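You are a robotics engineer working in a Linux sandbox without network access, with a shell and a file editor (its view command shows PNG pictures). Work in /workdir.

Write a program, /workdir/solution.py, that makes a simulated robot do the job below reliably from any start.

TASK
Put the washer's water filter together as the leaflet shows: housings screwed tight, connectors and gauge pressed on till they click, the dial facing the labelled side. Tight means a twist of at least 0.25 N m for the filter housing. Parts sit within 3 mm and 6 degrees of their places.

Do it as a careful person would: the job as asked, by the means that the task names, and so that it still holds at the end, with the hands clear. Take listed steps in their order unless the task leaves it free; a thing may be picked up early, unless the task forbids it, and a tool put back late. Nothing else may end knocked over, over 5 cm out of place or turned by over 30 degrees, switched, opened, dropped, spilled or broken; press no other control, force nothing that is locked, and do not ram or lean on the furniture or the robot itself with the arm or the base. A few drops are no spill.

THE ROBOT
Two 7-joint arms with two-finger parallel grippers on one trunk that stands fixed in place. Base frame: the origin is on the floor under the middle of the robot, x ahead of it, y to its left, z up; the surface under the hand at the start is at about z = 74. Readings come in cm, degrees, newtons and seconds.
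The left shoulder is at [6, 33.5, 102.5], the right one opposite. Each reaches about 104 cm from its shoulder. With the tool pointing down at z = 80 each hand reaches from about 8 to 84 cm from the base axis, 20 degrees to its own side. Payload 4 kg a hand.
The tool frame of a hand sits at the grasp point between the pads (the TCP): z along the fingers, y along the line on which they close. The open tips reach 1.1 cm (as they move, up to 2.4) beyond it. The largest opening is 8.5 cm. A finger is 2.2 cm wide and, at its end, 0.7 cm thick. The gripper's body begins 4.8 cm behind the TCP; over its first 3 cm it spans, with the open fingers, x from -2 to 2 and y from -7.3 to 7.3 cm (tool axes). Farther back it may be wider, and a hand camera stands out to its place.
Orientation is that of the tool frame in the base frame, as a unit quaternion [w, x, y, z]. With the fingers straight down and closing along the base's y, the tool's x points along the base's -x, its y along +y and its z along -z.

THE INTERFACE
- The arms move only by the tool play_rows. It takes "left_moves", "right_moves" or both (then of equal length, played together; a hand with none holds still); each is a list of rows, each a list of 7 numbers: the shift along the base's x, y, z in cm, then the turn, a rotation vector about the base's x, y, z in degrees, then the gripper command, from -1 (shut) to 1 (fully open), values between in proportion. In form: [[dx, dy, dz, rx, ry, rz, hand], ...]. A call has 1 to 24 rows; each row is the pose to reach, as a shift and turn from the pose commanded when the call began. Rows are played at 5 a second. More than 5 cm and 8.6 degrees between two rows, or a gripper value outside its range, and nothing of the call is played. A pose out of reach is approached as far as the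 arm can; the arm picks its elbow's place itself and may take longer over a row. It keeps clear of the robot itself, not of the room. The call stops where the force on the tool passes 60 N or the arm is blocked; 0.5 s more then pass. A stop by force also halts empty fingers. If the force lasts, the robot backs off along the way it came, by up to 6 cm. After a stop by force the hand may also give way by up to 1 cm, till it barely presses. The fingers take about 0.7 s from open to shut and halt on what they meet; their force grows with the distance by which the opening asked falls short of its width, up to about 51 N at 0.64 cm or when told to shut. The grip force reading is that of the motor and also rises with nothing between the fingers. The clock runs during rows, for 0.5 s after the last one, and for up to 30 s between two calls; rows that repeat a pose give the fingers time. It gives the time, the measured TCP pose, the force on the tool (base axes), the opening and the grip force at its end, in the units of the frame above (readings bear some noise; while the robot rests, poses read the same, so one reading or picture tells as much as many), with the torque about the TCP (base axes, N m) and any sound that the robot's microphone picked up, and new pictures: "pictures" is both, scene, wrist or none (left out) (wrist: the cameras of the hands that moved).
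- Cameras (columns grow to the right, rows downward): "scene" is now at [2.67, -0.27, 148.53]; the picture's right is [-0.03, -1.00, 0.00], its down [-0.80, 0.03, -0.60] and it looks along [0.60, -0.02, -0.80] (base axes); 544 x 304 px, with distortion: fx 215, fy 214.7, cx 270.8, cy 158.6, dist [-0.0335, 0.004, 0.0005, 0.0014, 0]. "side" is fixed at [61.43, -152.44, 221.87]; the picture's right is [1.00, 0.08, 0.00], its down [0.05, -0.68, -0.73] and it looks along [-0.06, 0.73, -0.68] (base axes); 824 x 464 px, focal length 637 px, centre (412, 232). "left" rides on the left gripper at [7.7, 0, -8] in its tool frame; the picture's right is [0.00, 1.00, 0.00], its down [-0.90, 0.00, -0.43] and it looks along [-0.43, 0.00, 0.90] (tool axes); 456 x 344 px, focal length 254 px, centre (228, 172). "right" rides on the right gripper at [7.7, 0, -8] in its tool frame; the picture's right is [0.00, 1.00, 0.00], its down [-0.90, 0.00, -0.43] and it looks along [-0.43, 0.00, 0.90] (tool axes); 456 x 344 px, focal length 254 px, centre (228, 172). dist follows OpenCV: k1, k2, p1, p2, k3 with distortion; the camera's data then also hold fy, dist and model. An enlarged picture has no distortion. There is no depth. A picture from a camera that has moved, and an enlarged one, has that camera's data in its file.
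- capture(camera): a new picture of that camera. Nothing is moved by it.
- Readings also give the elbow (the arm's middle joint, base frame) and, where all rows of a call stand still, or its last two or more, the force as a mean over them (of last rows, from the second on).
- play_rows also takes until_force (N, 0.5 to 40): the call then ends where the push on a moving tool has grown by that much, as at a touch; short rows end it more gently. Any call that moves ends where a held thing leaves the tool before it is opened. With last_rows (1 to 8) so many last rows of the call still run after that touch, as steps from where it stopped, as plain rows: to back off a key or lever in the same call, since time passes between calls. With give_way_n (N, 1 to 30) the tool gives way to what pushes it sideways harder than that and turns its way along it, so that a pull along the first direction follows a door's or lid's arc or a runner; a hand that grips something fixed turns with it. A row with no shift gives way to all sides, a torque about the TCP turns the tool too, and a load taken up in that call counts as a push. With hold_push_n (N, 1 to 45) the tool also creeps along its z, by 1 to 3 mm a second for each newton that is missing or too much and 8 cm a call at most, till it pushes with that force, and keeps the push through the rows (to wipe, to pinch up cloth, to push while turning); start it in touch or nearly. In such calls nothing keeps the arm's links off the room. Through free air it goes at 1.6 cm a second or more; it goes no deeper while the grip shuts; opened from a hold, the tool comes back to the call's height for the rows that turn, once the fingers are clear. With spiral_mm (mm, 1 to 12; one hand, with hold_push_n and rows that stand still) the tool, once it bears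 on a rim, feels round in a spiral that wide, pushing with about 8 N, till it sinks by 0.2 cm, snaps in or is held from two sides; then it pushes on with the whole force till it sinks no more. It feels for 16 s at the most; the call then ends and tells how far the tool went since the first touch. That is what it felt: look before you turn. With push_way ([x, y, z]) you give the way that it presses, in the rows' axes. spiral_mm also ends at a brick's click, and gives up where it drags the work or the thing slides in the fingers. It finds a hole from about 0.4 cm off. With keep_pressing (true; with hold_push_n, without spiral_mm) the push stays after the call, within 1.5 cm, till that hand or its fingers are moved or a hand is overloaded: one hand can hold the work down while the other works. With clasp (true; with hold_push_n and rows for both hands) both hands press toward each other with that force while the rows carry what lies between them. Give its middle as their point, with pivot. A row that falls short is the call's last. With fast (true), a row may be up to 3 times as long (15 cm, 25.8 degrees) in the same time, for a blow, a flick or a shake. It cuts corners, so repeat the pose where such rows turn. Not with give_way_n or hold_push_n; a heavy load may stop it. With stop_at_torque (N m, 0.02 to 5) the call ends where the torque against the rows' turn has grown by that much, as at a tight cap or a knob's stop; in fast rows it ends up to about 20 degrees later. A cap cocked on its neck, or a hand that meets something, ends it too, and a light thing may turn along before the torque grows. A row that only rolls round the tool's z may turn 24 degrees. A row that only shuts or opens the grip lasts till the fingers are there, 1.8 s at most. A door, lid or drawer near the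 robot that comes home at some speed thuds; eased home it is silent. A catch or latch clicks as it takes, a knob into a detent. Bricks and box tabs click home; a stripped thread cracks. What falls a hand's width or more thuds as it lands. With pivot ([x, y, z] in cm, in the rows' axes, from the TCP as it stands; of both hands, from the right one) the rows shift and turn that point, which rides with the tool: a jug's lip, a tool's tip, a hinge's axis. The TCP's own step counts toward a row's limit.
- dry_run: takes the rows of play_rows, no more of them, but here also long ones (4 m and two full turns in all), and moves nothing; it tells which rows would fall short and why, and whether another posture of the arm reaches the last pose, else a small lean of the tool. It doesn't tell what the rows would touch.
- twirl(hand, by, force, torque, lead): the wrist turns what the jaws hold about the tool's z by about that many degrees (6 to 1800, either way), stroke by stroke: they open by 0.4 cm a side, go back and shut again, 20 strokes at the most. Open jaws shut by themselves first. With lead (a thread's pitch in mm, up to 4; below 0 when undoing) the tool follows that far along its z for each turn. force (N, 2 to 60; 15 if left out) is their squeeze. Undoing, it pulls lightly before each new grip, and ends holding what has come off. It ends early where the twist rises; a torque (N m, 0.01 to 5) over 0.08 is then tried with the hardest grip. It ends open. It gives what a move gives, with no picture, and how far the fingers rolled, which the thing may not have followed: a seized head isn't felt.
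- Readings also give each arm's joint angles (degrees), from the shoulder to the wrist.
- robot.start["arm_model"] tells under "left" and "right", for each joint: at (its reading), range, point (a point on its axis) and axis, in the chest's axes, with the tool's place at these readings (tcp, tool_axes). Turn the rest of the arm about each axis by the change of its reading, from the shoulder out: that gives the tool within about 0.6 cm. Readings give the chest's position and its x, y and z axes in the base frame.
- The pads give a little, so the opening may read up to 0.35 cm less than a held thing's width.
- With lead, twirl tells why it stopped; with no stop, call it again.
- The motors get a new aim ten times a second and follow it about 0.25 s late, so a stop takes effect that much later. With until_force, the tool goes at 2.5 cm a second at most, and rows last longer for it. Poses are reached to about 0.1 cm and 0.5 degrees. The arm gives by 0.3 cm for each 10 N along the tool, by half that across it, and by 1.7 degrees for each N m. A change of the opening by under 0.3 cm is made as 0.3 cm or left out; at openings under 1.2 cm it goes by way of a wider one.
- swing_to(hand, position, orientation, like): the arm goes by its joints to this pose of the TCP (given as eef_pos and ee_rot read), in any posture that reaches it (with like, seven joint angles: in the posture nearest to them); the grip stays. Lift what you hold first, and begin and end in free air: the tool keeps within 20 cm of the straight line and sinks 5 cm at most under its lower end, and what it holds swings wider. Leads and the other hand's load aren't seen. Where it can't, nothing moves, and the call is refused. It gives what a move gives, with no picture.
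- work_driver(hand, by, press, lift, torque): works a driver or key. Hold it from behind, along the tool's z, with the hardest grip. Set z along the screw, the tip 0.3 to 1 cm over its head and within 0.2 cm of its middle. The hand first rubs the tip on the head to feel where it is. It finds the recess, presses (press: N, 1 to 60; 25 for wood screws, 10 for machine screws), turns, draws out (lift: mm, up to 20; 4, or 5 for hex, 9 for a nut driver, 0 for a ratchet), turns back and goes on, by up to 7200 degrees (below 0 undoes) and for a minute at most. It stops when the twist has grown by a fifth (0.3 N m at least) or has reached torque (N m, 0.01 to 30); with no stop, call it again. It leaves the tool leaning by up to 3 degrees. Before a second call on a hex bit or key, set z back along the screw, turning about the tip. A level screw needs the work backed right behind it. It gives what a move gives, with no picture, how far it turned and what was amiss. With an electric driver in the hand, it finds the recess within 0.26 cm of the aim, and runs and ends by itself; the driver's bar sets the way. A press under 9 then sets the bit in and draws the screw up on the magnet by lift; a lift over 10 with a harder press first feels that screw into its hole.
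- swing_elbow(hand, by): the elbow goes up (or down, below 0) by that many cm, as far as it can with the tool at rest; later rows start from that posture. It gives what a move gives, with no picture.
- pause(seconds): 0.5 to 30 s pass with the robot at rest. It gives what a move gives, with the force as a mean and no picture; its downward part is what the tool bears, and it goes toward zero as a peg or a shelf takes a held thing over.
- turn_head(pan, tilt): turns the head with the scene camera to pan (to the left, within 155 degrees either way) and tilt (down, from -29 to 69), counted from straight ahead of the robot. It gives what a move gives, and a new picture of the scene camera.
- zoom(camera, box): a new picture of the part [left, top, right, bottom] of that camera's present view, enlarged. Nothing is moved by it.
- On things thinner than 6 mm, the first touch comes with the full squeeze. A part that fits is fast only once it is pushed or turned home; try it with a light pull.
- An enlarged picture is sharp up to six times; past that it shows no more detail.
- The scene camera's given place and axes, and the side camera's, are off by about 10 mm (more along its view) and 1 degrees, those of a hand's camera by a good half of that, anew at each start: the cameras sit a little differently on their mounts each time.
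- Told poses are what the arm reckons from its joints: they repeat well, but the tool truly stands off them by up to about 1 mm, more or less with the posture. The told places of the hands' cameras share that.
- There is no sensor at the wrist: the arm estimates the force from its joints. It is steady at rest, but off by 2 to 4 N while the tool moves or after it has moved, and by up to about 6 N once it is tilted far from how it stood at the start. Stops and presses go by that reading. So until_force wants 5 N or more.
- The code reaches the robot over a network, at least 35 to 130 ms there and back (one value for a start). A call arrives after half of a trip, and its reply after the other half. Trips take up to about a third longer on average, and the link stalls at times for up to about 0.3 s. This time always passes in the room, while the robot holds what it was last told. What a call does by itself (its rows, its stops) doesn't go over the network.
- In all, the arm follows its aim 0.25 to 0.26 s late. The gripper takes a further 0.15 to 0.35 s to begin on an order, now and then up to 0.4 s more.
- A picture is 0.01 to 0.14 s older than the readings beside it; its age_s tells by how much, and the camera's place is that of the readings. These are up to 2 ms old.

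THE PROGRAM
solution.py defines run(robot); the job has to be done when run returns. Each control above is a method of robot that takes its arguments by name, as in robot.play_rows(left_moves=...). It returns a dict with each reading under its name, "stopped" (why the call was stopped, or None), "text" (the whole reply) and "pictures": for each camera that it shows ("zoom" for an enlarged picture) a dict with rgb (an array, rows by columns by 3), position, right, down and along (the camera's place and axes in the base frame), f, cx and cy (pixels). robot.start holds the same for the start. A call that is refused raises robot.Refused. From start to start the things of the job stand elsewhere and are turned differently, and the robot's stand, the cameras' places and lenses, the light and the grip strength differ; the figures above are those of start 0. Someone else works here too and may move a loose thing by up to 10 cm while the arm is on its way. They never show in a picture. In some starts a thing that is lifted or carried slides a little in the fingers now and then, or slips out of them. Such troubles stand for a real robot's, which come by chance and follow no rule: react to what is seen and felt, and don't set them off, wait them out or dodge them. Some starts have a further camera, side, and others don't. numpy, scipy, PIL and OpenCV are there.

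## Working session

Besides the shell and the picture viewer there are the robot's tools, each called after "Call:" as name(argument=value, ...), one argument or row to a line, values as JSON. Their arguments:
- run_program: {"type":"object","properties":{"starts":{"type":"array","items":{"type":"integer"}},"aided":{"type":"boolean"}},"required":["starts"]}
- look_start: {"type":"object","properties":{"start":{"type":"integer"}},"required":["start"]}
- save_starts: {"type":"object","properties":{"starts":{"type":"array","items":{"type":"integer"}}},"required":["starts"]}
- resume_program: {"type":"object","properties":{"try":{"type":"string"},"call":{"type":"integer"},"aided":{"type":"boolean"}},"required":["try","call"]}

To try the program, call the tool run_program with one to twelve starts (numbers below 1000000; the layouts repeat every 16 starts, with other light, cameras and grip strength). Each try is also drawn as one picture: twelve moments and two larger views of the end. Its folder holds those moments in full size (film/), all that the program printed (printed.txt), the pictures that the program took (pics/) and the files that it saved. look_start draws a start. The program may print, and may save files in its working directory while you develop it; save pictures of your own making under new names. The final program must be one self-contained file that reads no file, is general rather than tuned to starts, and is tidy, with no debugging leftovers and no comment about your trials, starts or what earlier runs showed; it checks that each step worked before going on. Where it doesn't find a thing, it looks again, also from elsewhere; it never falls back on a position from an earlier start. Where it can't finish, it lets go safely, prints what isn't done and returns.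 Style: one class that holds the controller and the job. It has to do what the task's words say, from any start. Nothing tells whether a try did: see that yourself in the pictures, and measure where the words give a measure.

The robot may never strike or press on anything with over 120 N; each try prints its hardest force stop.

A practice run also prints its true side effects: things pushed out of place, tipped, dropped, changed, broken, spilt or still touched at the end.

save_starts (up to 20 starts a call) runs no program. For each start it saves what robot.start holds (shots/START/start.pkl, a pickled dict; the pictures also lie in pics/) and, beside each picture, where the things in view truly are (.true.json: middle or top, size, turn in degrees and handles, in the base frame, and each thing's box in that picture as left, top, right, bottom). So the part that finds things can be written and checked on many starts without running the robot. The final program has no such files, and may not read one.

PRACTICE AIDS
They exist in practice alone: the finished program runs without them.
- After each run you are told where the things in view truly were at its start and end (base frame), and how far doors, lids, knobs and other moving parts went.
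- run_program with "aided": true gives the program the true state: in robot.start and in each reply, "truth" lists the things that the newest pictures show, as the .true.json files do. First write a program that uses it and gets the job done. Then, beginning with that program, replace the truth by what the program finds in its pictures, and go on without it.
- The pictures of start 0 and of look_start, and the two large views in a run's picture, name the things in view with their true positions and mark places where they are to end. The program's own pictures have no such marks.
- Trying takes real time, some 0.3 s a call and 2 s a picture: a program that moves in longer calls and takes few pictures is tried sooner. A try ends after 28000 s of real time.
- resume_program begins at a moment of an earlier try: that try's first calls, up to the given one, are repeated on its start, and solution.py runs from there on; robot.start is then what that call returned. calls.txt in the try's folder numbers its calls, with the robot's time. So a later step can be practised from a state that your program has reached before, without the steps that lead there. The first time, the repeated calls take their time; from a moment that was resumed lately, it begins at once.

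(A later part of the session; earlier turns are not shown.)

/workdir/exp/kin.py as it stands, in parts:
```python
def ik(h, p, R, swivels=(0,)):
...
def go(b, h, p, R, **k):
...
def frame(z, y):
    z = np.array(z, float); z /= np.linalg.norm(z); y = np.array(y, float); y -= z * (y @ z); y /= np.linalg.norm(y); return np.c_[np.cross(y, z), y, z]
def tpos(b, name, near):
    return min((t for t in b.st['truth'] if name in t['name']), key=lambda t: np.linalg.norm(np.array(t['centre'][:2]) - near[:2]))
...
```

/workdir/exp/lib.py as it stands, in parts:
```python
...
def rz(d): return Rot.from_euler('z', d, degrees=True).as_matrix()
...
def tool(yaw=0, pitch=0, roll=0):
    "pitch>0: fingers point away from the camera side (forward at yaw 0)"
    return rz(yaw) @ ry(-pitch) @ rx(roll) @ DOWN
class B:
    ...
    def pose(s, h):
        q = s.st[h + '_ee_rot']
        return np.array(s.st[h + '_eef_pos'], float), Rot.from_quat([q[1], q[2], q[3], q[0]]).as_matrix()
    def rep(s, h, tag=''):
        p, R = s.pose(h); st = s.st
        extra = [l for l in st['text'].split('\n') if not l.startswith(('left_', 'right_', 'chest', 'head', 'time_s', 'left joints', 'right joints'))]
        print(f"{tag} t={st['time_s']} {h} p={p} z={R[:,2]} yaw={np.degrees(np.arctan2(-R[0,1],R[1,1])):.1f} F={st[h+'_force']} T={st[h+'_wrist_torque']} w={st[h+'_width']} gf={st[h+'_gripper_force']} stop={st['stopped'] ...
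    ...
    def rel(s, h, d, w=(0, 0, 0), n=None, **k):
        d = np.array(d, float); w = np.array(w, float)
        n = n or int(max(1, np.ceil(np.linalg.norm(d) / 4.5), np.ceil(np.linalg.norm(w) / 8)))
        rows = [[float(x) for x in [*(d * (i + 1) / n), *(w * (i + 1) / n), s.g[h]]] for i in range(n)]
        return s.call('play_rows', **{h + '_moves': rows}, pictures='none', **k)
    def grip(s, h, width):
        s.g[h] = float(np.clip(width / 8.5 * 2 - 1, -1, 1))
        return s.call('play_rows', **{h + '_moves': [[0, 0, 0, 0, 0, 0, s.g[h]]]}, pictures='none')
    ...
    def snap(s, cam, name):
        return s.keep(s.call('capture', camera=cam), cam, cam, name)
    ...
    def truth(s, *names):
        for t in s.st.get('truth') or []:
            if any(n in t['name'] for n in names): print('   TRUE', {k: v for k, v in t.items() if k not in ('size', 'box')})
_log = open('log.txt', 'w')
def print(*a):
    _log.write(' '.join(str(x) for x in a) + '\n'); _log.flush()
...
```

```bash
cd /workdir && cat tools/meas.py tools/m2.py tools/tile.py
```

```text
"""offline: fit dimensions of convex turned pieces to many pictures"""
import pickle, cv2, numpy as np
from scipy.spatial.transform import Rotation as Rot
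from scipy.ndimage import map_coordinates, gaussian_filter1d
np.set_printoptions(precision=3, suppress=True, linewidth=200)
ANG=np.linspace(0,2*np.pi,72,endpoint=False)
def cam(pic, d):
    A=np.array([pic['right'],pic['down'],pic['along']]); A=Rot.from_matrix(A).as_matrix(); c=np.array(pic['position'])
    return Rot.from_rotvec(np.radians(d[3:6])).as_matrix().T@A, c+A.T@d[:3], pic['f']*(1+(d[6]/100 if len(d)>6 else 0)), np.array([pic['cx'],pic['cy']])
def proj(C,X):
    q=(X-C[1])@C[0].T; return q[:,:2]/q[:,2:]*C[2]+C[3]
def pts(piece):
    o,R,prof=piece[:3]; prof=np.array(prof,float)
    L=np.stack([np.outer(prof[:,1],np.cos(ANG)),np.outer(prof[:,1],np.sin(ANG)),np.repeat(prof[:,:1],len(ANG),1)],-1).reshape(-1,3)
    return L@np.asarray(R).T+o
def inside(piece,X,eps=0.03):
    o,R,prof=piece[:3]; prof=np.array(prof,float); L=(X-o)@np.asarray(R)
    z=L[...,2]; return (z>prof[0,0]+eps)&(z<prof[-1,0]-eps)&(np.hypot(L[...,0],L[...,1])<np.interp(z,prof[:,0],prof[:,1])-eps)
def outline(pieces,k,C,shape,step=4):
    X=pts(pieces[k]); 
    if ((X-C[1])@C[0][2]).min()<1: return None
    uv=proj(C,X); h=cv2.convexHull(uv.astype(np.float32),returnPoints=False)[:,0]
    h=np.r_[h,h[0]]; seg=np.diff(uv[h],axis=0); L=np.linalg.norm(seg,axis=1); cum=np.r_[0,np.cumsum(L)]
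    s=np.linspace(0,cum[-1],int(np.clip(cum[-1]/step,16,120)),endpoint=False); i=np.clip(np.searchsorted(cum,s,'right')-1,0,len(L)-1); t=((s-cum[i])/np.maximum(L[i],1e-9))[:,None]
    a,b=h[i],h[i+1]; P=X[a]*(1-t)+X[b]*t; n=np.c_[seg[i,1],-seg[i,0]]/np.maximum(L[i],1e-9)[:,None]
    p=proj(C,P); n*=np.sign(np.mean(np.sum((p-p.mean(0))*n,1)))
    d=C[1]-P; d/=np.linalg.norm(d,axis=1)[:,None]; ray=P[:,None]+d[:,None]*np.r_[0,np.geomspace(.05,10,40)][None,:,None]
    ok=(p[:,0]>3)&(p[:,0]<shape[1]-4)&(p[:,1]>3)&(p[:,1]<shape[0]-4)
    for j,q in enumerate(pieces):
        if j!=k: ok&=~inside(q,ray).any(1)
    return a[ok],b[ok],t[ok],n[ok]
def feat(rgb):
    lab=cv2.cvtColor(rgb.astype(np.float32)/255,cv2.COLOR_RGB2Lab); return lab*np.array([.6,1,1],np.float32)
def search(F,p,n,w):
    s=np.arange(-w-2,w+2.01,.5); xy=(p[:,None]+n[:,None]*s[None,:,None]-.5).astype(np.float32)
    tn=np.c_[-n[:,1],n[:,0]].astype(np.float32)[:,None]
    prof=sum(cv2.remap(F,*(xy+k*tn).transpose(2,0,1),cv2.INTER_LINEAR,borderMode=cv2.BORDER_REPLICATE) for k in(-1,0,1))/3
    g=np.linalg.norm(gaussian_filter1d(prof,1.5,axis=1,order=1),axis=2)*2
    sc=g*np.exp(-.5*(s/w)**2*2); sc[:,:2]=0; sc[:,-2:]=0
    sc[:,1:-1]*=(g[:,1:-1]>=g[:,2:])&(g[:,1:-1]>=g[:,:-2])
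    j=np.clip(sc.argmax(1),1,len(s)-2); r=np.arange(len(p)); a,b,c=g[r,j-1],g[r,j],g[r,j+1]
    return s[j]+.25*np.clip((a-c)/np.minimum(a-2*b+c,-1e-6),-1,1), np.where(sc[r,j]>0,b,0)
def fit(pics,model,P,sig,widths=(.5,.3,.2,.12,.08,.06),draw=None,perview=None):
    """model(P,pic)->pieces ; P dict of values; sig dict of prior sigmas of free values"""
    P=dict(P); keys=list(sig); P0=dict(P)
    def C(P,p):
        d=np.array([P.get(f"{p['cam']}{i}",0) for i in range(7)]); c=cam(p,d)
        return c[0],c[1]+np.array([P.get(f"{p.get('grp')}_{i}",0) for i in range(3)]),c[2],c[3]
    for p in pics: p.setdefault('F',feat(p['rgb']))
    for w in widths:
        obs=[]
        for p in pics:
            c=C(P,p); pcs=model(P,p); o=[]
            for k in range(len(pcs)):
                if len(pcs[k])>3 and not pcs[k][3]: continue
                ol=outline(pcs,k,c,p['rgb'].shape)
                if ol is None or len(ol[0])<3: continue
                a,b,t,n=ol; X=pts(pcs[k]); X=X[a]*(1-t)+X[b]*t; uv=proj(c,X); sc=c[2]/np.mean((X-c[1])@c[0][2])
                d,g=search(p['F'],uv,n,max(w*sc,1.5)); o.append((k,a,b,t,n,uv+n*d[:,None],np.clip(g/3,0,1),sc))
            obs.append(o)
        def res1(P,p,o):
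            c=C(P,p); pcs=model(P,p); r=[np.zeros(0)]
            for k,a,b,t,n,tg,g,sc in o:
                X=pts(pcs[k]); r.append(np.sum((proj(c,X[a]*(1-t)+X[b]*t)-tg)*n,1)/sc)
            return np.concatenate(r)
        def res(P): return np.concatenate([res1(P,p,o) for p,o in zip(pics,obs)])
        G=np.concatenate([x[6] for o in obs for x in o]); r=res(P)
        J=np.stack([(res({**P,k:P[k]+1e-3})-r)/1e-3 for k in keys],1); dx=np.zeros(len(keys)); S=np.array([1/sig[k]**2 for k in keys]); off=np.array([P[k]-P0[k] for k in keys])
        for it in range(10):
            W=G/(1+((r+J@dx)/(w/4))**2)/0.05**2
            H=J.T@(J*W[:,None])+np.diag(S); dx=-np.linalg.solve(H,J.T@(W*r)+S*off)
        for k,d in zip(keys,dx): P[k]+=d
        print('w',w,'n',len(r),'med|r|',round(float(np.median(abs(r+J@dx))),4))
    if draw is not None:
        for p in pics:
            im=cv2.resize(p['rgb'],None,fx=2,fy=2,interpolation=cv2.INTER_CUBIC); c=C(P,p); pcs=model(P,p)
            for k in range(len(pcs)):
                ol=outline(pcs,k,c,p['rgb'].shape)
                if ol is None: continue
                a,b,t,n=ol; X=pts(pcs[k])
                for u in proj(c,X[a]*(1-t)+X[b]*t): cv2.circle(im,tuple((u*2*8-4).astype(int)),10,(255,0,255),-1,cv2.LINE_AA,3)
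            draw[p['name']]=im
    return P
exec(open('tools/m1.py').read().split('D={}')[0])
P=pickle.load(open('view/P.pkl','rb')); P.update(zp=79.3,zg=78.3,fine=1)
model0=model
def model(P,p):
    pcs=model0(P,p); x=P['x']
    for k in 'io': pcs.append((np.array([x,P['y'+k],0]),I,[(P['zp']-.001,P['rh']),(P['zp'],P['rh'])],0))
    for k in '12':
        o=np.array([P['sx'],P['sy'+k],0]); pcs.append((o,I,[(P['sz0'],P['sr'+k]),(P['sz'+k],P['sr'+k])]))
        pcs.append((o,I,[(P['sz'+k]-.1,P['sh'+k]),(P['sz'+k]-.099,P['sh'+k])],0))
    return pcs
P.update(rh=.8,sx=67.5,sy1=-23.6,sy2=-17.6,sz0=74.6,sr1=.95,sr2=1.15,sz1=76,sz2=75.7,sh1=.55,sh2=.75)
sig={k:.3 for k in P if k not in('fine','cp','rh','sh1','sh2')}
for k in('cs','cb'): sig[k]=.02
for g in set(p['grp'] for p in pics):
    for i in range(3): P[f'{g}_{i}']=0; sig[f'{g}_{i}']=.01
D={}
P=fit(pics,model,P,sig,widths=(.4,.3,.2,.2,.15,.12,.1,.08,.06),draw=D)
print({k:round(float(v),3) for k,v in P.items()})
tile([cv2.resize(D[k],None,fx=.5,fy=.5,interpolation=cv2.INTER_AREA) for k in ('r0g','r0o','r0b3','l0i','r1s1','r1s2')],'view/a.png',3)
pickle.dump(P,open('view/P2.pkl','wb'))
import sys, numpy as np
from PIL import Image, ImageDraw
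def tile(files, out, cols=2, scale=1.0, label=True):
    ims=[Image.open(f).convert('RGB') if isinstance(f,str) else Image.fromarray(f) for f in files]
    ims=[i.resize((int(i.width*scale),int(i.height*scale)),Image.LANCZOS) for i in ims]
    w=max(i.width for i in ims);h=max(i.height for i in ims)
    rows=(len(ims)+cols-1)//cols
    o=Image.new('RGB',(w*cols,h*rows))
    for k,i in enumerate(ims):
        if label and isinstance(files[k],str):
            ImageDraw.Draw(i).text((2,2),files[k].split('/')[-1] if label is True else files[k],fill=(255,0,255))
        o.paste(i,((k%cols)*w,(k//cols)*h))
    o.save(out)
if __name__=='__main__':
    tile(sys.argv[4:],sys.argv[1],int(sys.argv[2]),float(sys.argv[3]))
```

```bash
cd /workdir && cat runs/011_start0/log.txt | cut -c1-330 | head -80; ls runs/011_start0 runs/011_start0/pics | head -50; tail -30 runs/011_start0/calls.txt | cut -c1-200
```

```text
faces t=98.6 p=[ 67.51 -23.87  81.01] z=[-0.  0. -1.] yaw=-100.0 F=[-1.8, -0.2, 0.3] T=[-0.07, -0.25, -0.06] w=1.98 gf=51.1
   TRUE pressure gauge [67.5, -23.8, 78.2] [4.2, 2.0, 6.7] yaw 80.0 tilt 0 {}
   TRUE pressure gauge [56.0, -22.3, 88.1] [4.2, 2.0, 6.7] yaw -90.0 tilt 1 {}
   TRUE pressure gauge [56.0, -22.2, 82.4] [4.2, 2.0, 6.7] yaw -90.0 tilt 1 {}
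GO err=[-0.02  0.03  1.07] q=[15.7, 40.3, 5.8, 90.7, -4.8, 49.0, -98.1] t=108.5 p=[ 55.98 -22.17  83.07] z=[ 0.01  0.   -1.  ] yaw=90.1 F=[-1.5, 0.0, -0.6] T=[-0.18, -0.15, -0.03] w=1.98 gf=50.2 stopped in row 1 (right hand): the force on the tool changed by as much as was asked; the commanded pose now lies on the row's line, as
touch t=108.5 p=[ 55.98 -22.17  83.07] z=[ 0.01  0.   -1.  ] yaw=90.1 F=[-1.5, 0.0, -0.6] T=[-0.18, -0.15, -0.03] w=1.98 gf=50.2 stopped in row 1 (right hand): the force on the tool changed by as much as was asked; the commanded pose now lies on the row's line, as far along as the tool got
   TRUE pressure gauge [56.0, -22.2, 80.2] [4.2, 2.0, 6.7] yaw -90.0 tilt 1 {}
push t=109.5 p=[ 56.02 -22.16  83.06] z=[ 0.01 -0.   -1.  ] yaw=90.1 F=[-2.4, -0.1, 2.9] T=[-0.23, -0.08, -0.04] w=1.98 gf=50.7
   TRUE pressure gauge [56.0, -22.2, 80.2] [4.2, 2.0, 6.7] yaw -90.0 tilt 0 {}
push t=110.4 p=[ 56.02 -22.16  83.06] z=[ 0.  0. -1.] yaw=90.1 F=[-3.4, 0.6, 6.2] T=[-0.21, -0.02, -0.04] w=1.98 gf=51.1
   TRUE pressure gauge [56.0, -22.2, 80.2] [4.2, 2.0, 6.7] yaw -90.0 tilt 0 {}
push t=111.4 p=[ 56.03 -22.15  83.05] z=[ 0.  0. -1.] yaw=90.1 F=[-4.4, 0.6, 10.0] T=[-0.24, 0.06, -0.04] w=1.98 gf=51.5
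   TRUE pressure gauge [56.0, -22.2, 80.2] [4.2, 2.0, 6.7] yaw -90.0 tilt 0 {}
push t=112.4 p=[ 56.05 -22.17  83.04] z=[ 0.  0. -1.] yaw=90.1 F=[-5.5, 0.2, 13.4] T=[-0.25, 0.1, -0.05] w=1.98 gf=50.7
   TRUE pressure gauge [56.0, -22.2, 80.2] [4.2, 2.0, 6.7] yaw -90.0 tilt 0 {}
push t=113.3 p=[ 56.06 -22.16  83.03] z=[ 0.  0. -1.] yaw=90.1 F=[-6.5, -0.1, 16.9] T=[-0.25, 0.14, -0.05] w=1.98 gf=51.0
   TRUE pressure gauge [56.0, -22.2, 80.2] [4.2, 2.0, 6.7] yaw -90.0 tilt 0 {}
push t=114.3 p=[ 56.06 -22.16  83.03] z=[ 0.01  0.   -1.  ] yaw=90.1 F=[-7.8, -0.2, 20.7] T=[-0.25, 0.18, -0.03] w=1.98 gf=50.8
   TRUE pressure gauge [56.0, -22.2, 80.2] [4.2, 2.0, 6.7] yaw -90.0 tilt 0 {}
push t=115.3 p=[ 56.05 -22.15  83.02] z=[ 0.01  0.   -1.  ] yaw=90.1 F=[-7.2, -0.5, 22.9] T=[-0.26, 0.24, -0.03] w=1.98 gf=50.5
   TRUE pressure gauge [56.0, -22.2, 80.2] [4.2, 2.0, 6.7] yaw -90.0 tilt 0 {}
push t=116.2 p=[ 56.06 -22.15  83.02] z=[ 0.01 -0.   -1.  ] yaw=90.1 F=[-8.7, -0.8, 27.3] T=[-0.29, 0.25, -0.03] w=1.98 gf=50.9
   TRUE pressure gauge [56.0, -22.2, 80.2] [4.2, 2.0, 6.7] yaw -90.0 tilt 0 {}
relax t=119.2 p=[ 55.98 -22.14  83.41] z=[ 0.01  0.   -1.  ] yaw=90.1 F=[-0.9, 0.3, -1.6] T=[-0.09, -0.04, -0.12] w=1.98 gf=50.9
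   TRUE pressure gauge [56.0, -22.2, 80.6] [4.2, 2.0, 6.7] yaw -90.0 tilt 0 {}
   TRUE pressure gauge [56.0, -22.2, 80.2] [4.2, 2.0, 6.7] yaw -90.0 tilt 0 {}
conn t=131.2 p=[ 34.62 -25.57  76.8 ] z=[ 0.  0. -1.] yaw=-124.2 F=[-1.6, -0.4, -0.7] T=[0.08, -0.23, -0.06] w=2.75 gf=50.6
   TRUE outlet connector [34.3, -26.0, 75.4] [2.8, 2.8, 6.0] yaw -34.0 tilt 90 {}
GO err=[0.   0.04 0.22] q=[13.8, 43.9, -26.6, 107.7, 31.7, 35.7, 29.6] t=137.9 p=[43.   -9.96 76.82] z=[ 0.    0.01 -1.  ] yaw=-90.2 F=[-2.2, -0.3, 0.7] T=[-0.11, -0.29, -0.05] w=2.75 gf=51.0 stopped in row 2 (right hand): the force on the tool changed by as much as was asked; the commanded pose now lies on the row's line, as fa
   TRUE outlet connector [43.2, -10.4, 75.4] [2.8, 2.8, 6.0] yaw 0.0 tilt 90 {}
GO err=[0.06 0.1  0.41] q=[5.9, 79.2, -55.0, 38.8, 27.6, 112.9, 140.9] t=143.5 p=[ 49.75 -10.3   82.7 ] z=[-0.7   0.   -0.72] yaw=0.9 F=[-5.9, -2.1, 9.1] T=[0.5, -1.22, 0.18] w=4.67 gf=0.3
GO err=[ 5.53 -0.03  5.8 ] q=[4.7, 78.8, -55.2, 41.2, 27.2, 111.0, 140.5] t=144.7 p=[ 49.56 -10.43  82.43] z=[-0.69  0.02 -0.72] yaw=0.3 F=[-2.5, 0.1, 1.6] T=[-0.07, -0.61, -0.02] w=4.64 gf=0.0 stopped in row 1 (right hand): the force on the tool changed by as much as was asked; the commanded pose now lies on the row's line, as 
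conn2 t=146.6 p=[ 49.55 -10.43  82.43] z=[-0.69  0.02 -0.72] yaw=0.3 F=[-1.9, 0.2, 1.6] T=[0.07, -0.58, 0.03] w=0.0 gf=40.7
   TRUE outlet connector [43.2, -10.4, 75.4] [2.8, 2.8, 6.0] yaw 0.0 tilt 90 {}
[array([ -18.  ,   51.4 ,  -12.73,  149.47, -133.52,   47.4 ,   31.08]), array([ -34.3 ,   57.45,  -36.03,  149.47, -156.12,   35.94,   55.12])]
GO err=[0.72 0.82 0.93] q=[-26.1, 34.7, -30.2, 144.9, 53.0, -23.9, 174.9] t=155.5 p=[ 39.15 -16.98  83.74] z=[ 0.32  0.56 -0.76] yaw=48.8 F=[2.7, 0.9, -2.8] T=[-0.05, 0.33, 0.26] w=0.0 gf=40.9 right hand out of reach, approached as far as the arm can: row 19 (row 19: joint 4, 7 at its end (1 is at the shoulder); short by 0.8 cm 
GO err=[0.79 0.75 4.93] q=[-24.6, 35.0, -27.7, 145.0, 53.7, -25.6, 175.5] t=156.3 p=[ 39.22 -17.05  83.44] z=[ 0.32  0.57 -0.76] yaw=49.4 F=[3.1, 0.9, -2.6] T=[-0.14, 0.28, 0.24] w=0.0 gf=41.5 right hand out of reach, approached as far as the arm can: row 1 (row 1: joint 4, 7 at its end (1 is at the shoulder); short by 2.4 cm an
GO err=[0.9  0.63 5.84] q=[-23.1, 35.4, -24.8, 144.8, 56.5, -27.2, 174.7] t=157.1 p=[ 39.33 -17.17  83.15] z=[ 0.31  0.57 -0.76] yaw=50.4 F=[2.7, 1.5, -2.4] T=[-0.22, 0.28, 0.12] w=0.0 gf=41.4 right hand out of reach, approached as far as the arm can: row 1 (row 1: joint 4, 7 at its end (1 is at the shoulder); short by 2.8 cm an
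   TRUE outlet connector [43.2, -10.4, 75.4] [2.8, 2.8, 6.0] yaw 0.0 tilt 90 {}
GO err=[ 1.29  1.86 -2.07] q=[-62.3, 72.5, -88.8, 144.6, -77.1, -34.7, 116.1] t=166.0 p=[ 38.14 -19.6   86.03] z=[ 0.32  0.62 -0.72] yaw=-141.6 F=[1.6, 1.8, -3.0] T=[-0.14, 0.05, 0.01] w=4.61 gf=0.0
   TRUE outlet connector [43.2, -10.4, 75.4] [2.8, 2.8, 6.0] yaw 0.0 tilt 90 {}
top t=181.1 p=[ 43.54 -10.23  79.15] z=[ 0.01 -0.   -1.  ] yaw=-90.2 F=[-2.3, -0.7, 21.3] T=[-0.22, -0.11, -0.16] w=0.0 gf=40.7
GO err=[ -0.07  -0.04 -12.59] q=[4.8, 45.1, -41.3, 106.8, -137.7, -44.8, -124.1] t=182.5 p=[ 43.13 -10.44  79.41] z=[ 0.01 -0.01 -1.  ] yaw=-54.6 F=[-0.7, 0.3, -0.3] T=[-0.15, -0.23, -0.03] w=0.0 gf=41.2 stopped in row 5 (right hand): the held thing left the tool; the commanded pose is now the measured one
GO err=[-1.07  0.54 -0.89] q=[-12.3, 84.7, -117.2, 83.1, -92.2, -117.5, 175.0] t=192.6 p=[ 54.93 -17.06  91.11] z=[ 0.  0. -1.] yaw=-112.4 F=[0.0, 0.2, -0.3] T=[-0.06, 0.13, -0.08] w=0.0 gf=40.6 right hand out of reach, approached as far as the arm can: row 1 (row 1: joint 6, 7 at its end (1 is at the shoulder); short by 0.5 cm 
GO err=[-1.2   0.45  6.8 ] q=[-12.5, 84.8, -117.2, 83.5, -92.3, -117.4, 175.4] t=193.4 p=[ 54.8  -17.15  91.  ] z=[ 0.  0. -1.] yaw=-112.0 F=[0.1, -0.1, -0.2] T=[-0.06, 0.01, 0.06] w=0.0 gf=40.8 right hand out of reach, approached as far as the arm can: row 1 (row 1: joint 6, 7 at its end (1 is at the shoulder); short by 2.2 cm 
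   TRUE outlet connector [43.3, -10.3, 75.4] [2.8, 2.8, 6.0] yaw 5.0 tilt 90 {}
GO err=[-1.19  0.45  9.91] q=[-12.6, 84.9, -117.1, 83.5, -92.2, -117.4, 175.3] t=194.2 p=[ 54.81 -17.15  90.91] z=[ 0.  0. -1.] yaw=-112.0 F=[0.1, 0.1, -0.1] T=[-0.13, 0.03, 0.06] w=0.0 gf=40.8 right hand out of reach, approached as far as the arm can: row 1 (row 1: joint 6, 7 at its end (1 is at the shoulder); short by 3.2 cm a
touch t=194.2 p=[ 54.81 -17.15  90.91] z=[ 0.  0. -1.] yaw=-112.0 F=[0.1, 0.1, -0.1] T=[-0.13, 0.03, 0.06] w=0.0 gf=40.8 right hand out of reach, approached as far as the arm can: row 1 (row 1: joint 6, 7 at its end (1 is at the shoulder); short by 3.2 cm and 7.0 degrees)
   TRUE outlet connector [43.3, -10.3, 75.4] [2.8, 2.8, 6.0] yaw 5.0 tilt 90 {}
push t=195.1 p=[ 54.8  -17.14  90.67] z=[ 0.  0. -1.] yaw=-112.0 F=[0.3, 0.2, 0.3] T=[-0.22, 0.0, -0.09] w=0.0 gf=41.5
   TRUE outlet connector [43.3, -10.3, 75.4] [2.8, 2.8, 6.0] yaw 5.0 tilt 90 {}
push t=196.1 p=[ 54.82 -17.16  90.47] z=[ 0.  0. -1.] yaw=-112.0 F=[0.5, 0.1, 0.2] T=[-0.18, 0.03, 0.02] w=0.0 gf=41.0
   TRUE outlet connector [43.3, -10.3, 75.4] [2.8, 2.8, 6.0] yaw 5.0 tilt 90 {}
push t=197.1 p=[ 54.83 -17.21  90.25] z=[ 0. -0. -1.] yaw=-112.0 F=[0.4, 0.2, 0.5] T=[-0.17, 0.07, 0.06] w=0.0 gf=40.7
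   TRUE outlet connector [43.3, -10.3, 75.4] [2.8, 2.8, 6.0] yaw 5.0 tilt 90 {}
push t=198.0 p=[ 54.83 -17.22  90.05] z=[ 0.  0. -1.] yaw=-112.0 F=[0.0, 0.4, 0.4] T=[-0.1, 0.05, 0.04] w=0.0 gf=41.2
   TRUE outlet connector [43.3, -10.3, 75.4] [2.8, 2.8, 6.0] yaw 5.0 tilt 90 {}
push t=199.0 p=[ 54.82 -17.22  89.83] z=[ 0.  0. -1.] yaw=-112.0 F=[0.2, 0.7, 0.6] T=[-0.19, 0.06, 0.02] w=0.0 gf=40.7
   TRUE outlet connector [43.3, -10.3, 75.4] [2.8, 2.8, 6.0] yaw 5.0 tilt 90 {}
push t=200.0 p=[ 54.83 -17.21  89.63] z=[ 0.  0. -1.] yaw=-112.0 F=[-0.3, 1.0, 0.3] T=[-0.2, -0.06, -0.05] w=0.0 gf=40.2
   TRUE outlet connector [43.3, -10.3, 75.4] [2.8, 2.8, 6.0] yaw 5.0 tilt 90 {}
push t=200.9 p=[ 54.82 -17.16  89.45] z=[ 0.  0. -1.] yaw=-112.0 F=[-0.1, 0.8, 0.1] T=[-0.19, -0.03, -0.05] w=0.0 gf=41.3
   TRUE outlet connector [43.3, -10.3, 75.4] [2.8, 2.8, 6.0] yaw 5.0 tilt 90 {}
push t=201.9 p=[ 54.83 -17.18  89.25] z=[ 0.  0. -1.] yaw=-112.0 F=[-0.4, 1.2, 0.1] T=[-0.13, -0.03, 0.12] w=0.0 gf=41.3
   TRUE outlet connector [43.3, -10.3, 75.4] [2.8, 2.8, 6.0] yaw 5.0 tilt 90 {}
push t=202.9 p=[ 54.81 -17.16  89.03] z=[ 0.  0. -1.] yaw=-112.0 F=[-0.3, 1.3, 0.1] T=[-0.19, -0.08, -0.02] w=0.0 gf=39.9
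   TRUE outlet connector [43.3, -10.3, 75.4] [2.8, 2.8, 6.0] yaw 5.0 tilt 90 {}
push t=203.8 p=[ 54.76 -17.22  88.84] z=[ 0.  0. -1.] yaw=-112.0 F=[-0.6, 1.1, 0.2] T=[-0.26, -0.08, 0.0] w=0.0 gf=41.2
   TRUE outlet connector [43.3, -10.3, 75.4] [2.8, 2.8, 6.0] yaw 5.0 tilt 90 {}
relax t=206.8 p=[ 54.82 -17.18  90.85] z=[ 0.  0. -1.] yaw=-112.0 F=[-0.9, 0.8, -0.4] T=[-0.34, -0.12, -0.12] w=0.0 gf=41.0
   TRUE outlet connector [43.3, -10.3, 75.4] [2.8, 2.8, 6.0] yaw 5.0 tilt 90 {}
GO err=[-1.32  0.43 -4.04] q=[-12.6, 84.8, -117.1, 83.7, -92.5, -117.4, 175.2] t=209.1 p=[ 54.68 -17.17  90.96] z=[ 0.  0. -1.] yaw=-111.9 F=[-0.7, 0.4, -0.3] T=[-0.22, -0.08, -0.07] w=4.61 gf=0.0 right hand out of reach, approached as far as the arm can: row 1 (row 1: joint 6, 7 at its end (1 is at the shoulder); short by 1.4 c
   TRUE outlet connector [43.3, -10.3, 75.4] [2.8, 2.8, 6.0] yaw 5.0 tilt 90 {}
   TRUE pressure gauge [56.0, -22.2, 80.2] [4.2, 2.0, 6.7] yaw -90.0 tilt 0 {}
runs/011_start0:
c_done.png
c_held.png
c_lean.png
c_side.png
c_stands.png
calls.txt
film
film.png
g_done.png
g_held.png
g_over.png
g_top.png
log.txt
pics
printed.txt
s0.png
shots.pkl
solution.py

runs/011_start0/pics:
079_scene.json
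079_scene.png
081_scene.json
081_scene.png
083_right.json
083_right.png
088_right.json
088_right.png
093_right.json
093_right.png
109_right.json
109_right.png
116_right.json
116_right.png
127_right.json
127_right.png
139_right.json
139_right.png
146_right.json
146_right.png
168_right.json
168_right.png
109 163.7 s play_rows
110 164.7 s play_rows
111 166.0 s play_rows
112 168.8 s play_rows
113 168.9 s capture
114 173.6 s play_rows
115 178.2 s play_rows
116 179.7 s play_rows
117 181.1 s play_rows
118 182.5 s play_rows
119 182.6 s capture
120 187.3 s play_rows
121 191.8 s play_rows
122 192.6 s play_rows
123 193.4 s play_rows
124 194.2 s play_rows
125 195.1 s play_rows
126 196.1 s play_rows
127 197.1 s play_rows
128 198.0 s play_rows
129 199.0 s play_rows
130 200.0 s play_rows
131 200.9 s play_rows
132 201.9 s play_rows
133 202.9 s play_rows
134 203.8 s play_rows
135 206.8 s play_rows
136 208.4 s play_rows
137 209.1 s play_rows
138 209.2 s capture
```

View /workdir/start0/pics/000_scene.png

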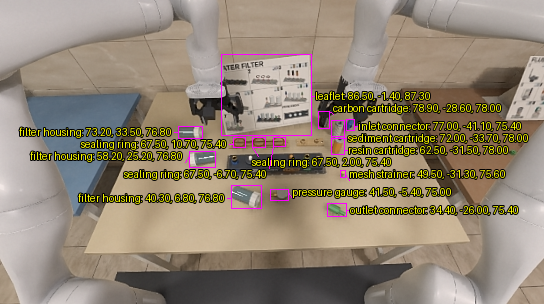

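```bash
cd /workdir && python3 -c "
import json
d=json.load(open('shots/0/pics/000_scene.true.json'))
for t in d if isinstance(d,list) else d.get('things',d): print(t)
" ; ls shots/0/pics; cat runs/010_start0/log.txt | cut -c1-260 | tail -50; cat exp/e8.py
```

```text
{'name': 'sealing ring', 'centre': [67.5, 10.7, 75.4], 'size': [5.5, 5.5, 0.5], 'yaw': -90.0, 'tilt': 0, 'foot_top_z': [75.2, 75.7], 'box': [233, 137, 245, 147]}
{'name': 'sediment cartridge', 'centre': [72.0, -33.7, 78.0], 'size': [3.8, 3.8, 8.0], 'yaw': 159.0, 'tilt': 0, 'foot_top_z': [74.0, 82.0], 'box': [331, 120, 344, 138]}
{'name': 'sealing ring', 'centre': [67.5, 2.0, 75.4], 'size': [5.5, 5.5, 0.5], 'yaw': -90.0, 'tilt': 0, 'foot_top_z': [75.2, 75.7], 'box': [252, 137, 265, 147]}
{'name': 'carbon cartridge', 'centre': [78.9, -28.6, 78.0], 'size': [3.8, 3.8, 8.0], 'yaw': -29.0, 'tilt': 0, 'foot_top_z': [74.0, 82.0], 'box': [318, 111, 329, 128]}
{'name': 'sealing ring', 'centre': [67.5, -6.7, 75.4], 'size': [5.5, 5.5, 0.5], 'yaw': -90.0, 'tilt': 0, 'foot_top_z': [75.2, 75.7], 'box': [273, 137, 285, 146]}
{'name': 'resin cartridge', 'centre': [62.5, -31.5, 78.0], 'size': [3.8, 3.8, 8.0], 'yaw': -56.0, 'tilt': 0, 'foot_top_z': [74.0, 82.0], 'box': [331, 136, 344, 154]}
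{'name': 'mesh strainer', 'centre': [49.5, -31.3, 75.6], 'size': [1.4, 1.4, 3.2], 'yaw': 34.0, 'tilt': 0, 'foot_top_z': [74.0, 77.2], 'box': [340, 170, 345, 177]}
{'name': 'filter housing', 'centre': [40.3, 6.8, 76.8], 'size': [5.7, 5.7, 9.7], 'yaw': 65.0, 'tilt': 92, 'foot_top_z': [73.7, 79.8], 'box': [231, 185, 261, 208]}
{'name': 'filter housing', 'centre': [58.2, 25.2, 76.8], 'size': [5.7, 5.7, 9.7], 'yaw': -79.0, 'tilt': 92, 'foot_top_z': [73.7, 79.8], 'box': [189, 151, 215, 167]}
{'name': 'filter housing', 'centre': [73.2, 33.5, 76.8], 'size': [5.7, 5.7, 9.7], 'yaw': 87.0, 'tilt': 92, 'foot_top_z': [73.7, 79.8], 'box': [178, 126, 202, 138]}
{'name': 'inlet connector', 'centre': [77.0, -41.1, 75.4], 'size': [2.8, 2.8, 6.0], 'yaw': 151.0, 'tilt': 90, 'foot_top_z': [74.0, 76.8], 'box': [346, 119, 354, 130]}
{'name': 'outlet connector', 'centre': [34.4, -26.0, 75.4], 'size': [2.8, 2.8, 6.0], 'yaw': -124.0, 'tilt': 90, 'foot_top_z': [74.0, 76.8], 'box': [327, 203, 346, 216]}
{'name': 'pressure gauge', 'centre': [41.5, -5.4, 75.0], 'size': [4.2, 2.0, 6.7], 'yaw': 3.0, 'tilt': 90, 'foot_top_z': [74.0, 76.0], 'box': [270, 189, 288, 200]}
{'name': 'leaflet', 'centre': [86.5, -1.4, 87.3], 'size': [42.0, 19.3, 26.5], 'yaw': -79.0, 'tilt': 0, 'foot_top_z': [74.0, 100.5], 'box': [221, 54, 311, 135]}
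000_left.json
000_left.png
000_left.true.json
000_right.json
000_right.png
000_right.true.json
000_scene.json
000_scene.png
000_scene.true.json
000_side.json
000_side.png
000_side.true.json
GO err=[0.   0.04 0.83] q=[7.9, 56.9, -51.7, 70.2, 43.7, 72.3, 121.2] t=14.2 p=[56.   -2.96 85.83] z=[ 0.  0. -1.] yaw=-0.0 F=[-0.5, -0.1, -1.0] T=[-0.05, -0.13, -0.06] w=3.78 gf=49.9 stopped in row 1 (right hand): the force on the tool changed by as much as w
strainer t=50.5 p=[ 49.46 -31.43  78.73] z=[-0.  0. -1.] yaw=-90.3 F=[-1.5, 0.9, -0.3] T=[-0.17, -0.24, -0.13] w=1.34 gf=50.6
   TRUE mesh strainer [49.5, -31.3, 75.6] [1.4, 1.4, 3.2] yaw 34.0 tilt 2 {}
   TRUE mesh strainer [56.0, 11.7, 81.3] [1.4, 1.4, 3.2] yaw 34.0 tilt 0 {}
GO err=[ 0.01 -0.03  3.82] q=[30.1, 65.6, -39.2, 43.3, 35.7, 79.5, 33.9] t=57.5 p=[56.01 11.57 83.82] z=[-0. -0. -1.] yaw=-89.9 F=[-1.3, -0.6, 0.0] T=[-0.06, -0.18, 0.03] w=1.34 gf=50.5 stopped in row 1 (right hand): the force on the tool changed by as much as
str down t=57.5 p=[56.01 11.57 83.82] z=[-0. -0. -1.] yaw=-89.9 F=[-1.3, -0.6, 0.0] T=[-0.06, -0.18, 0.03] w=1.34 gf=50.5 stopped in row 1 (right hand): the force on the tool changed by as much as was asked; the commanded pose now lies on the row's line, as fa
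   TRUE mesh strainer [56.0, 11.7, 80.6] [1.4, 1.4, 3.2] yaw 34.0 tilt 1 {}
   TRUE mesh strainer [56.0, 11.6, 79.1] [1.4, 1.4, 3.2] yaw 33.0 tilt 0 {}
   TRUE mesh strainer [56.0, 11.6, 79.1] [1.4, 1.4, 3.2] yaw 33.0 tilt 0 {}
gauge t=73.0 p=[41.55 -7.6  76.5 ] z=[-0.04  0.7  -0.71] yaw=-86.9 F=[0.1, 2.1, -2.1] T=[-0.27, 0.01, 0.02] w=4.19 gf=50.3
   TRUE pressure gauge [41.4, -5.4, 75.0] [4.2, 2.0, 6.7] yaw 3.0 tilt 90 {}
   TRUE pressure gauge [41.4, -5.4, 89.9] [4.2, 2.0, 6.7] yaw 3.0 tilt 90 {}
[array([  9.74,  44.67, -14.29, 114.29, 125.24,  35.28,  34.43]), array([ -7.05,  51.1 , -39.95, 114.29, 121.16,  51.09,  49.42])]
   TRUE pressure gauge [67.6, -23.7, 80.5] [4.2, 2.0, 6.7] yaw 80.0 tilt 0 {}
GO err=[0.11 0.06 0.95] q=[-3.7, 52.0, -33.3, 113.7, 125.2, 47.9, 43.9] t=84.8 p=[ 66.08 -23.57  80.32] z=[ 0.7  -0.12 -0.71] yaw=-10.1 F=[1.6, -0.1, 0.0] T=[-0.19, 0.12, 0.07] w=4.19 gf=49.9 stopped in row 1 (right hand): the force on the tool changed by as m
gauge down t=84.8 p=[ 66.08 -23.57  80.32] z=[ 0.7  -0.12 -0.71] yaw=-10.1 F=[1.6, -0.1, 0.0] T=[-0.19, 0.12, 0.07] w=4.19 gf=49.9 stopped in row 1 (right hand): the force on the tool changed by as much as was asked; the commanded pose now lies on the row's li
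   TRUE pressure gauge [67.5, -23.8, 78.2] [4.2, 2.0, 6.7] yaw 80.0 tilt 1 {}
   TRUE pressure gauge [67.5, -23.8, 78.2] [4.2, 2.0, 6.7] yaw 80.0 tilt 0 {}
def views(b, h, P, rad, name, poses):
    for k, (yaw, pitch) in enumerate(poses):
        R = tool(yaw, pitch); go(b, h, cam_pose(P, 26, R), R); b.zoom_at(h, P, rad, f'{name}{k}')
def run(robot):
    b = B(robot); h = 'right'
    go(b, 'left', [40, 42, 105], tool(20))
    b.snap('scene', 's0')
    R = tool(0); b.grip(h, 6)
    go(b, h, [62.5, -31.5, 92], R); go(b, h, [62.5, -31.5, 81.5], R); b.grip(h, 0)
    go(b, h, [62.5, -31.5, 92], R); go(b, h, [56, -3, 92], R); go(b, h, [56, -3, 88], R)
    go(b, h, [56, -3, 85], R, until_force=8); b.grip(h, 6); go(b, h, [56, -3, 98], R); b.grip(h, 8.5)
    views(b, h, [49.5, -31.3, 75.6], 3, 'str', [(-90, 25), (-20, 15)])
    views(b, h, [34.4, -26, 75.4], 5, 'out', [(-20, -20), (-120, 10)])
    views(b, h, [41.5, -5.4, 75], 5, 'gau', [(-120, 10), (0, 10), (0, -20)])
    views(b, h, [72, -33.7, 78], 7, 'sed', [(0, 25), (-80, 10)])
    # strainer
    R = tool(-90); b.grip(h, 3.5)
    go(b, h, [49.5, -31.3, 90], R); go(b, h, [49.5, -31.3, 76.3 + 2.45], R); b.grip(h, 0); b.rep(h, 'strainer'); b.truth('strainer')
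    go(b, h, [49.5, -31.3, 92], R); b.snap(h, 'str_held'); b.zoom_at(h, b.pose(h)[0] - [0, 0, 3], 3, 'str_heldz')
    go(b, h, [56, 11.6, 94], R); go(b, h, [56, 11.6, 84.5], R); b.truth('strainer'); b.snap(h, 'str_over')
    go(b, h, [56, 11.6, 80], R, until_force=6); b.rep(h, 'str down'); b.truth('strainer')
    b.grip(h, 3); b.truth('strainer'); go(b, h, [56, 11.6, 92], R); b.zoom_at(h, [56, 11.6, 79], 4, 'str_done'); b.truth('strainer')
    # gauge
    a = rz(3) @ [0, -1, 0]; G = np.array([41.5, -5.4, 75.0]) + a * 1.25
    R = frame(-a - Z, np.cross(a, Z)); R = R if R[2, 0] > 0 else R @ rz(180)
    b.grip(h, 6); P = G + [0, 0, .15] - R[:, 2] * (tip(4.2) - .4) + a * -.3
    go(b, h, [45, -15, 95], tool(0)); go(b, h, P - R[:, 2] * 8, R); go(b, h, P, R, until_force=6); b.grip(h, 0); b.rep(h, 'gauge'); b.truth('gauge')
    go(b, h, P + [0, 0, 15], R); b.snap(h, 'g_held'); b.truth('gauge')
    p, R = b.pose(h); t = tpos(b, 'gauge', p); a = rz(t['yaw']) @ [0, -1, 0]; foot = R.T @ (np.array(t['centre']) - a * 3.35 - p)
    T = Rot.from_rotvec(np.cross(a, Z) * np.pi / 2).as_matrix(); R2 = T @ R; R2 = rz(-np.degrees(np.arctan2(R2[1, 2], R2[0, 2])) - 10) @ R2
    P = np.array([67.5, -23.8, 76.3]) - R2 @ foot; print(ik(h, P, R2, (10, 30)))
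    go(b, h, [55, -20, 98], tool(-90, 0)); go(b, h, P + [0, 0, 10], R2); go(b, h, P + [0, 0, .8], R2); b.truth('gauge'); b.snap(h, 'g_over')
    t = tpos(b, 'gauge', p); P[:2] += np.array([67.5, -23.8]) - t['centre'][:2]; go(b, h, P + [0, 0, .6], R2)
    go(b, h, P - [0, 0, 2.5], R2, until_force=6); b.rep(h, 'gauge down'); b.truth('gauge')
    b.grip(h, 6); go(b, h, b.pose(h)[0] - R2[:, 2] * 7, R2); b.truth('gauge'); b.zoom_at(h, [67.5, -23.8, 78], 5, 'g_stand')
    go(b, h, [62, -23.8, 95], tool(0)); b.snap('scene', 's1')
```

```bash
cd /workdir && python3 tools/tile.py view/a.png 3 1 runs/011_start0/g_top.png runs/011_start0/g_held.png runs/011_start0/g_over.png runs/011_start0/g_done.png runs/011_start0/c_side.png runs/010_start0/g_stand.png; ls runs/010_start0 runs/004_start0 runs/003_start0 runs/005_start0 runs/007_start0 runs/008_start0 runs/009_start0 | tr '\n' ' '
```

```text
runs/003_start0: calls.txt film film.png fing_0.png fing_4.png fing_open.png gauge1.png m0.png m0a.png m0b.png m1.png m1a.png m1b.png m2.png m2a.png m2b.png m3.png m3a.png m3b.png m4.png m4a.png m4b.png m5.png m5a.png m5b.png out1.png pics printed.txt shots.pkl solution.py str1.png  runs/004_start0: calls.txt film film.png l0.png l0b1.png l0b2.png l0h1.png l0h2.png l0i.png l1.png l1b1.png l1b2.png l1i.png l1r1.png l2.png l2b1.png l2b2.png l2h1.png l2i.png l3.png l3b1.png l3b2.png l3i.png l3r1.png l4.png l4b1.png l4b2.png l4h1.png l4h2.png l4i.png pics printed.txt r0.png r0b2.png r0b3.png r0g.png r0o.png r1.png r1b2.png r1b3.png r1g.png r1o.png r1r3.png r1s1.png r1s2.png r2.png r2b2.png r2b3.png r2g.png r2o.png r3.png r3b2.png r3b3.png r3g.png r3o.png r3r3.png r3s1.png r3s2.png r4.png r4b2.png r4b3.png r4g.png r4o.png r4r3.png r4s1.png r4s2.png shots.pkl solution.py  runs/005_start0: calls.txt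 cart_done.png cart_held.png cart_over.png cart_see.png cart_z.png film film.png pics printed.txt ring_done.png ring_down.png ring_held.png ring_over.png s0.png s1.png s2.png shots.pkl side.png solution.py  runs/007_start0: adown.png aup.png bdown.png bup.png calls.txt film film.png hheld.png hpre.png log.txt pics printed.txt s0.png s1.png shots.pkl solution.py  runs/008_start0: calls.txt done.png down.png film film.png log.txt over.png pics printed.txt s0.png shots.pkl side.png solution.py stands.png stands_z.png topheld.png upright.png  runs/009_start0: calls.txt film film.png log.txt pics printed.txt s0.png shots.pkl solution.py  runs/010_start0: calls.txt film film.png g_held.png g_over.png g_stand.png gau0.png gau1.png gau2.png log.txt out0.png out1.png pics printed.txt s0.png s1.png sed0.png sed1.png shots.pkl solution.py str0.png str1.png str_done.png str_held.png str_heldz.png str_over.png 
```

View /workdir/view/a.png

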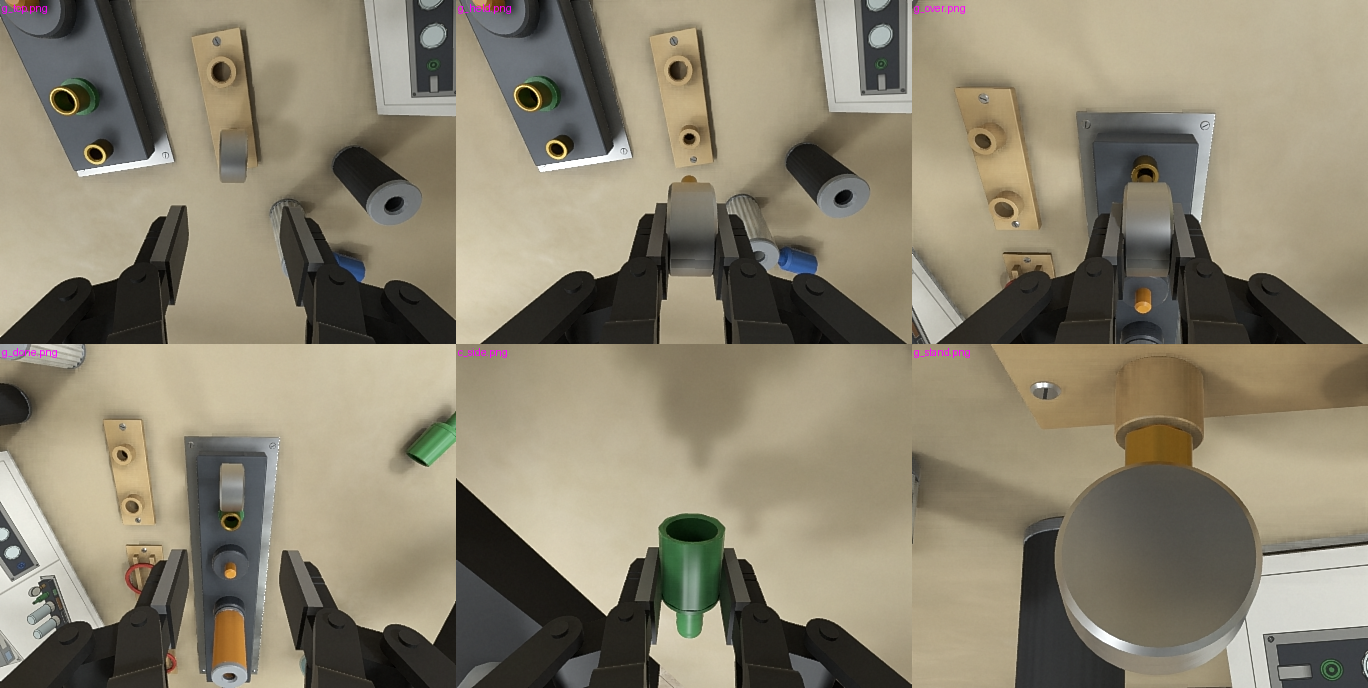

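```bash
cd /workdir && sed -n 45,75p runs/011_start0/calls.txt; head -3 runs/011_start0/calls.txt
cat > exp/e10.py <<'EOF'
def run(robot):
    b = B(robot); h = 'right'; b.g[h] = -1
    b.rep(h, 'begin')
    for i in range(18):
        b.rel(h, [0, 0, -.2], n=2); b.rep(h, 'push'); b.truth('gauge')
        if b.st['right_force'][2] > 50 or 'click' in b.st['text']: break
    for i in range(2):
        b.rel(h, [0, 0, -.2], n=2); b.rep(h, 'more'); b.truth('gauge')
    for i in range(25):
        b.rel(h, [0, 0, .2], n=1); b.rep(h, 'back'); b.truth('gauge')
        if b.st['right_force'][2] < -8 or b.pose(h)[0][2] > 83.5: break
    b.grip(h, 4.5); b.c.clear(); R = b.pose(h)[1]; go(b, h, [56, -22.2, 95], R); b.snap(h, 'g_done'); b.truth('gauge')
    # connector
    c = np.array([34.4, -26, 75.4]); a = rz(-124) @ [1, 0, 0]; G = c - a * .5
    R = tool(-124); go(b, h, G + [0, 0, 14], R); b.grip(h, 4.6); go(b, h, [G[0], G[1], 74.4 + 2.4], R); b.grip(h, 0); b.rep(h, 'conn'); b.truth('outlet')
    go(b, h, G + [0, 0, 8], R); R = tool(-180); go(b, h, [44, -32, 84], R); go(b, h, [44, -32, 76.6], R, until_force=6); b.grip(h, 4.6); go(b, h, [44, -32, 88], R); b.truth('outlet')
    t = tpos(b, 'outlet', c); c = np.array(t['centre']); a = np.array([-1., 0, 0]); G = c - a * .0
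    R = frame(-a - Z, np.cross(a, Z)); R = R if R[2, 0] > 0 else R @ rz(180); P = G - R[:, 2] * 1.6 + [0, 0, .1]
    print(ik(h, P, R, (10, 30)))
    go(b, h, [44, -32, 95], tool(0)); go(b, h, P - R[:, 2] * 8 + [4, 0, 4], R); go(b, h, P - R[:, 2] * 4, R); go(b, h, P, R, until_force=6); b.grip(h, 0); b.rep(h, 'conn2'); go(b, h, P + [0, 0, 10], R); b.truth('outlet'); b.snap(h, 'c_lean')
EOF
cat exp/lib.py exp/kin.py exp/e10.py > solution.py; python3 - <<'EOF'
exec(open('/workdir/exp/lib.py').read().replace("open('log.txt', 'w')","__import__('sys').stdout")); exec(open('/workdir/exp/kin.py').read())
for hd in range(0,360,30):
  a=rz(hd)@[1,0,0]
  for c in ([44,-32,75.4],[48,-10,75.4]):
    R = frame(-a - Z, np.cross(a, Z)); R = R if R[2, 0] > 0 else R @ rz(180)
    print(hd,c,ik('right',np.array(c)-R[:,2]*1.6,R,(20,)))
EOF
```

```text
45 59.8 s zoom
46 61.1 s play_rows
47 64.2 s play_rows
48 67.4 s play_rows
49 71.2 s play_rows
50 73.0 s play_rows
51 75.2 s play_rows
52 75.2 s capture
53 77.1 s play_rows
54 80.8 s play_rows
55 82.0 s play_rows
56 82.0 s capture
57 82.9 s play_rows
58 84.8 s play_rows
59 86.0 s play_rows
60 87.7 s play_rows
61 87.8 s zoom
62 91.2 s play_rows
63 91.3 s capture
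64 92.4 s pause
65 92.4 s capture
66 95.7 s play_rows
67 95.8 s capture
68 96.8 s play_rows
69 98.6 s play_rows
70 99.8 s play_rows
71 99.8 s capture
72 104.5 s play_rows
73 105.5 s play_rows
74 106.4 s play_rows
75 106.5 s capture
1 2.3 s play_rows
2 2.3 s capture
3 3.6 s play_rows
0 [44, -32, 75.4] [array([ -8.79,  67.12, -21.74,  68.15,  13.97,  92.96, 166.32])]
0 [48, -10, 75.4] [array([ 14.06,  77.58, -20.46,  39.58,   1.72, 105.73, 153.46])]
30 [44, -32, 75.4] [array([  1.73,  65.55, -22.01,  72.75,  27.09,  91.89, 179.2 ])]
30 [48, -10, 75.4] [array([ 25.28,  81.79, -20.18,  28.68,  16.92, 116.12, 174.35])]
60 [44, -32, 75.4] [array([  10.33,   61.18,  -22.91,   86.33,   40.98,   83.69, -172.53])]
60 [48, -10, 75.4] [array([  33.1 ,   77.2 ,  -20.5 ,   40.59,   31.34,  108.9 , -168.23])]
90 [44, -32, 75.4] [array([  16.85,   56.05,  -24.24,  105.26,   58.1 ,   72.79, -171.19])]
90 [48, -10, 75.4] [array([  38.48,   68.81,  -21.47,   63.34,   44.4 ,   93.66, -158.9 ])]
120 [44, -32, 75.4] [array([  20.59,   52.78,  -25.24,  126.69,   83.36,   65.1 , -178.77])]
120 [48, -10, 75.4] [array([  41.53,   60.56,  -23.05,   88.38,   60.75,   77.41, -156.52])]
150 [44, -32, 75.4] [array([ 18.19,  56.22, -23.88, 148.12, 120.06,  72.61, 168.92])]
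150 [48, -10, 75.4] [array([  40.76,   54.47,  -24.72,  112.89,   86.12,   64.93, -161.52])]
180 [44, -32, 75.4] [array([  -7.53,   68.73,  -20.75,  161.96,  166.22,   95.89, -167.75])]
180 [48, -10, 75.4] [array([  32.41,   52.79,  -25.19,  133.75,  124.24,   62.96, -168.58])]
210 [44, -32, 75.4] [array([ -45.95,   57.84,  -23.35,  151.08, -152.38,   50.2 , -135.76])]
210 [48, -10, 75.4] [array([  10.24,   54.27,  -24.58,  142.94,  167.92,   60.94, -156.63])]
240 [44, -32, 75.4] [array([-53.39,  52.69, -25.26, 129.99, -77.44,  25.46, 173.84])]
240 [48, -10, 75.4] [array([ -11.97,   52.74,  -25.21,  132.86, -144.44,   32.46, -154.67])]
270 [44, -32, 75.4] [array([-45.94,  55.36, -24.45, 108.39, -27.4 ,  45.18, 141.33])]
270 [48, -10, 75.4] [array([-16.2 ,  54.7 , -24.65, 111.68, -57.59,  30.15, 145.11])]
300 [44, -32, 75.4] [array([-33.91,  60.4 , -23.09,  88.93, -10.47,  67.54, 142.77])]
300 [48, -10, 75.4] [array([ -9.39,  60.95, -22.96,  87.08, -24.42,  57.07, 131.7 ])]
330 [44, -32, 75.4] [array([-20.97,  65.03, -22.11,  74.31,   1.58,  84.43, 152.77])]
330 [48, -10, 75.4] [array([  1.71,  69.25, -21.41,  62.08, -10.58,  83.81, 138.58])]
```

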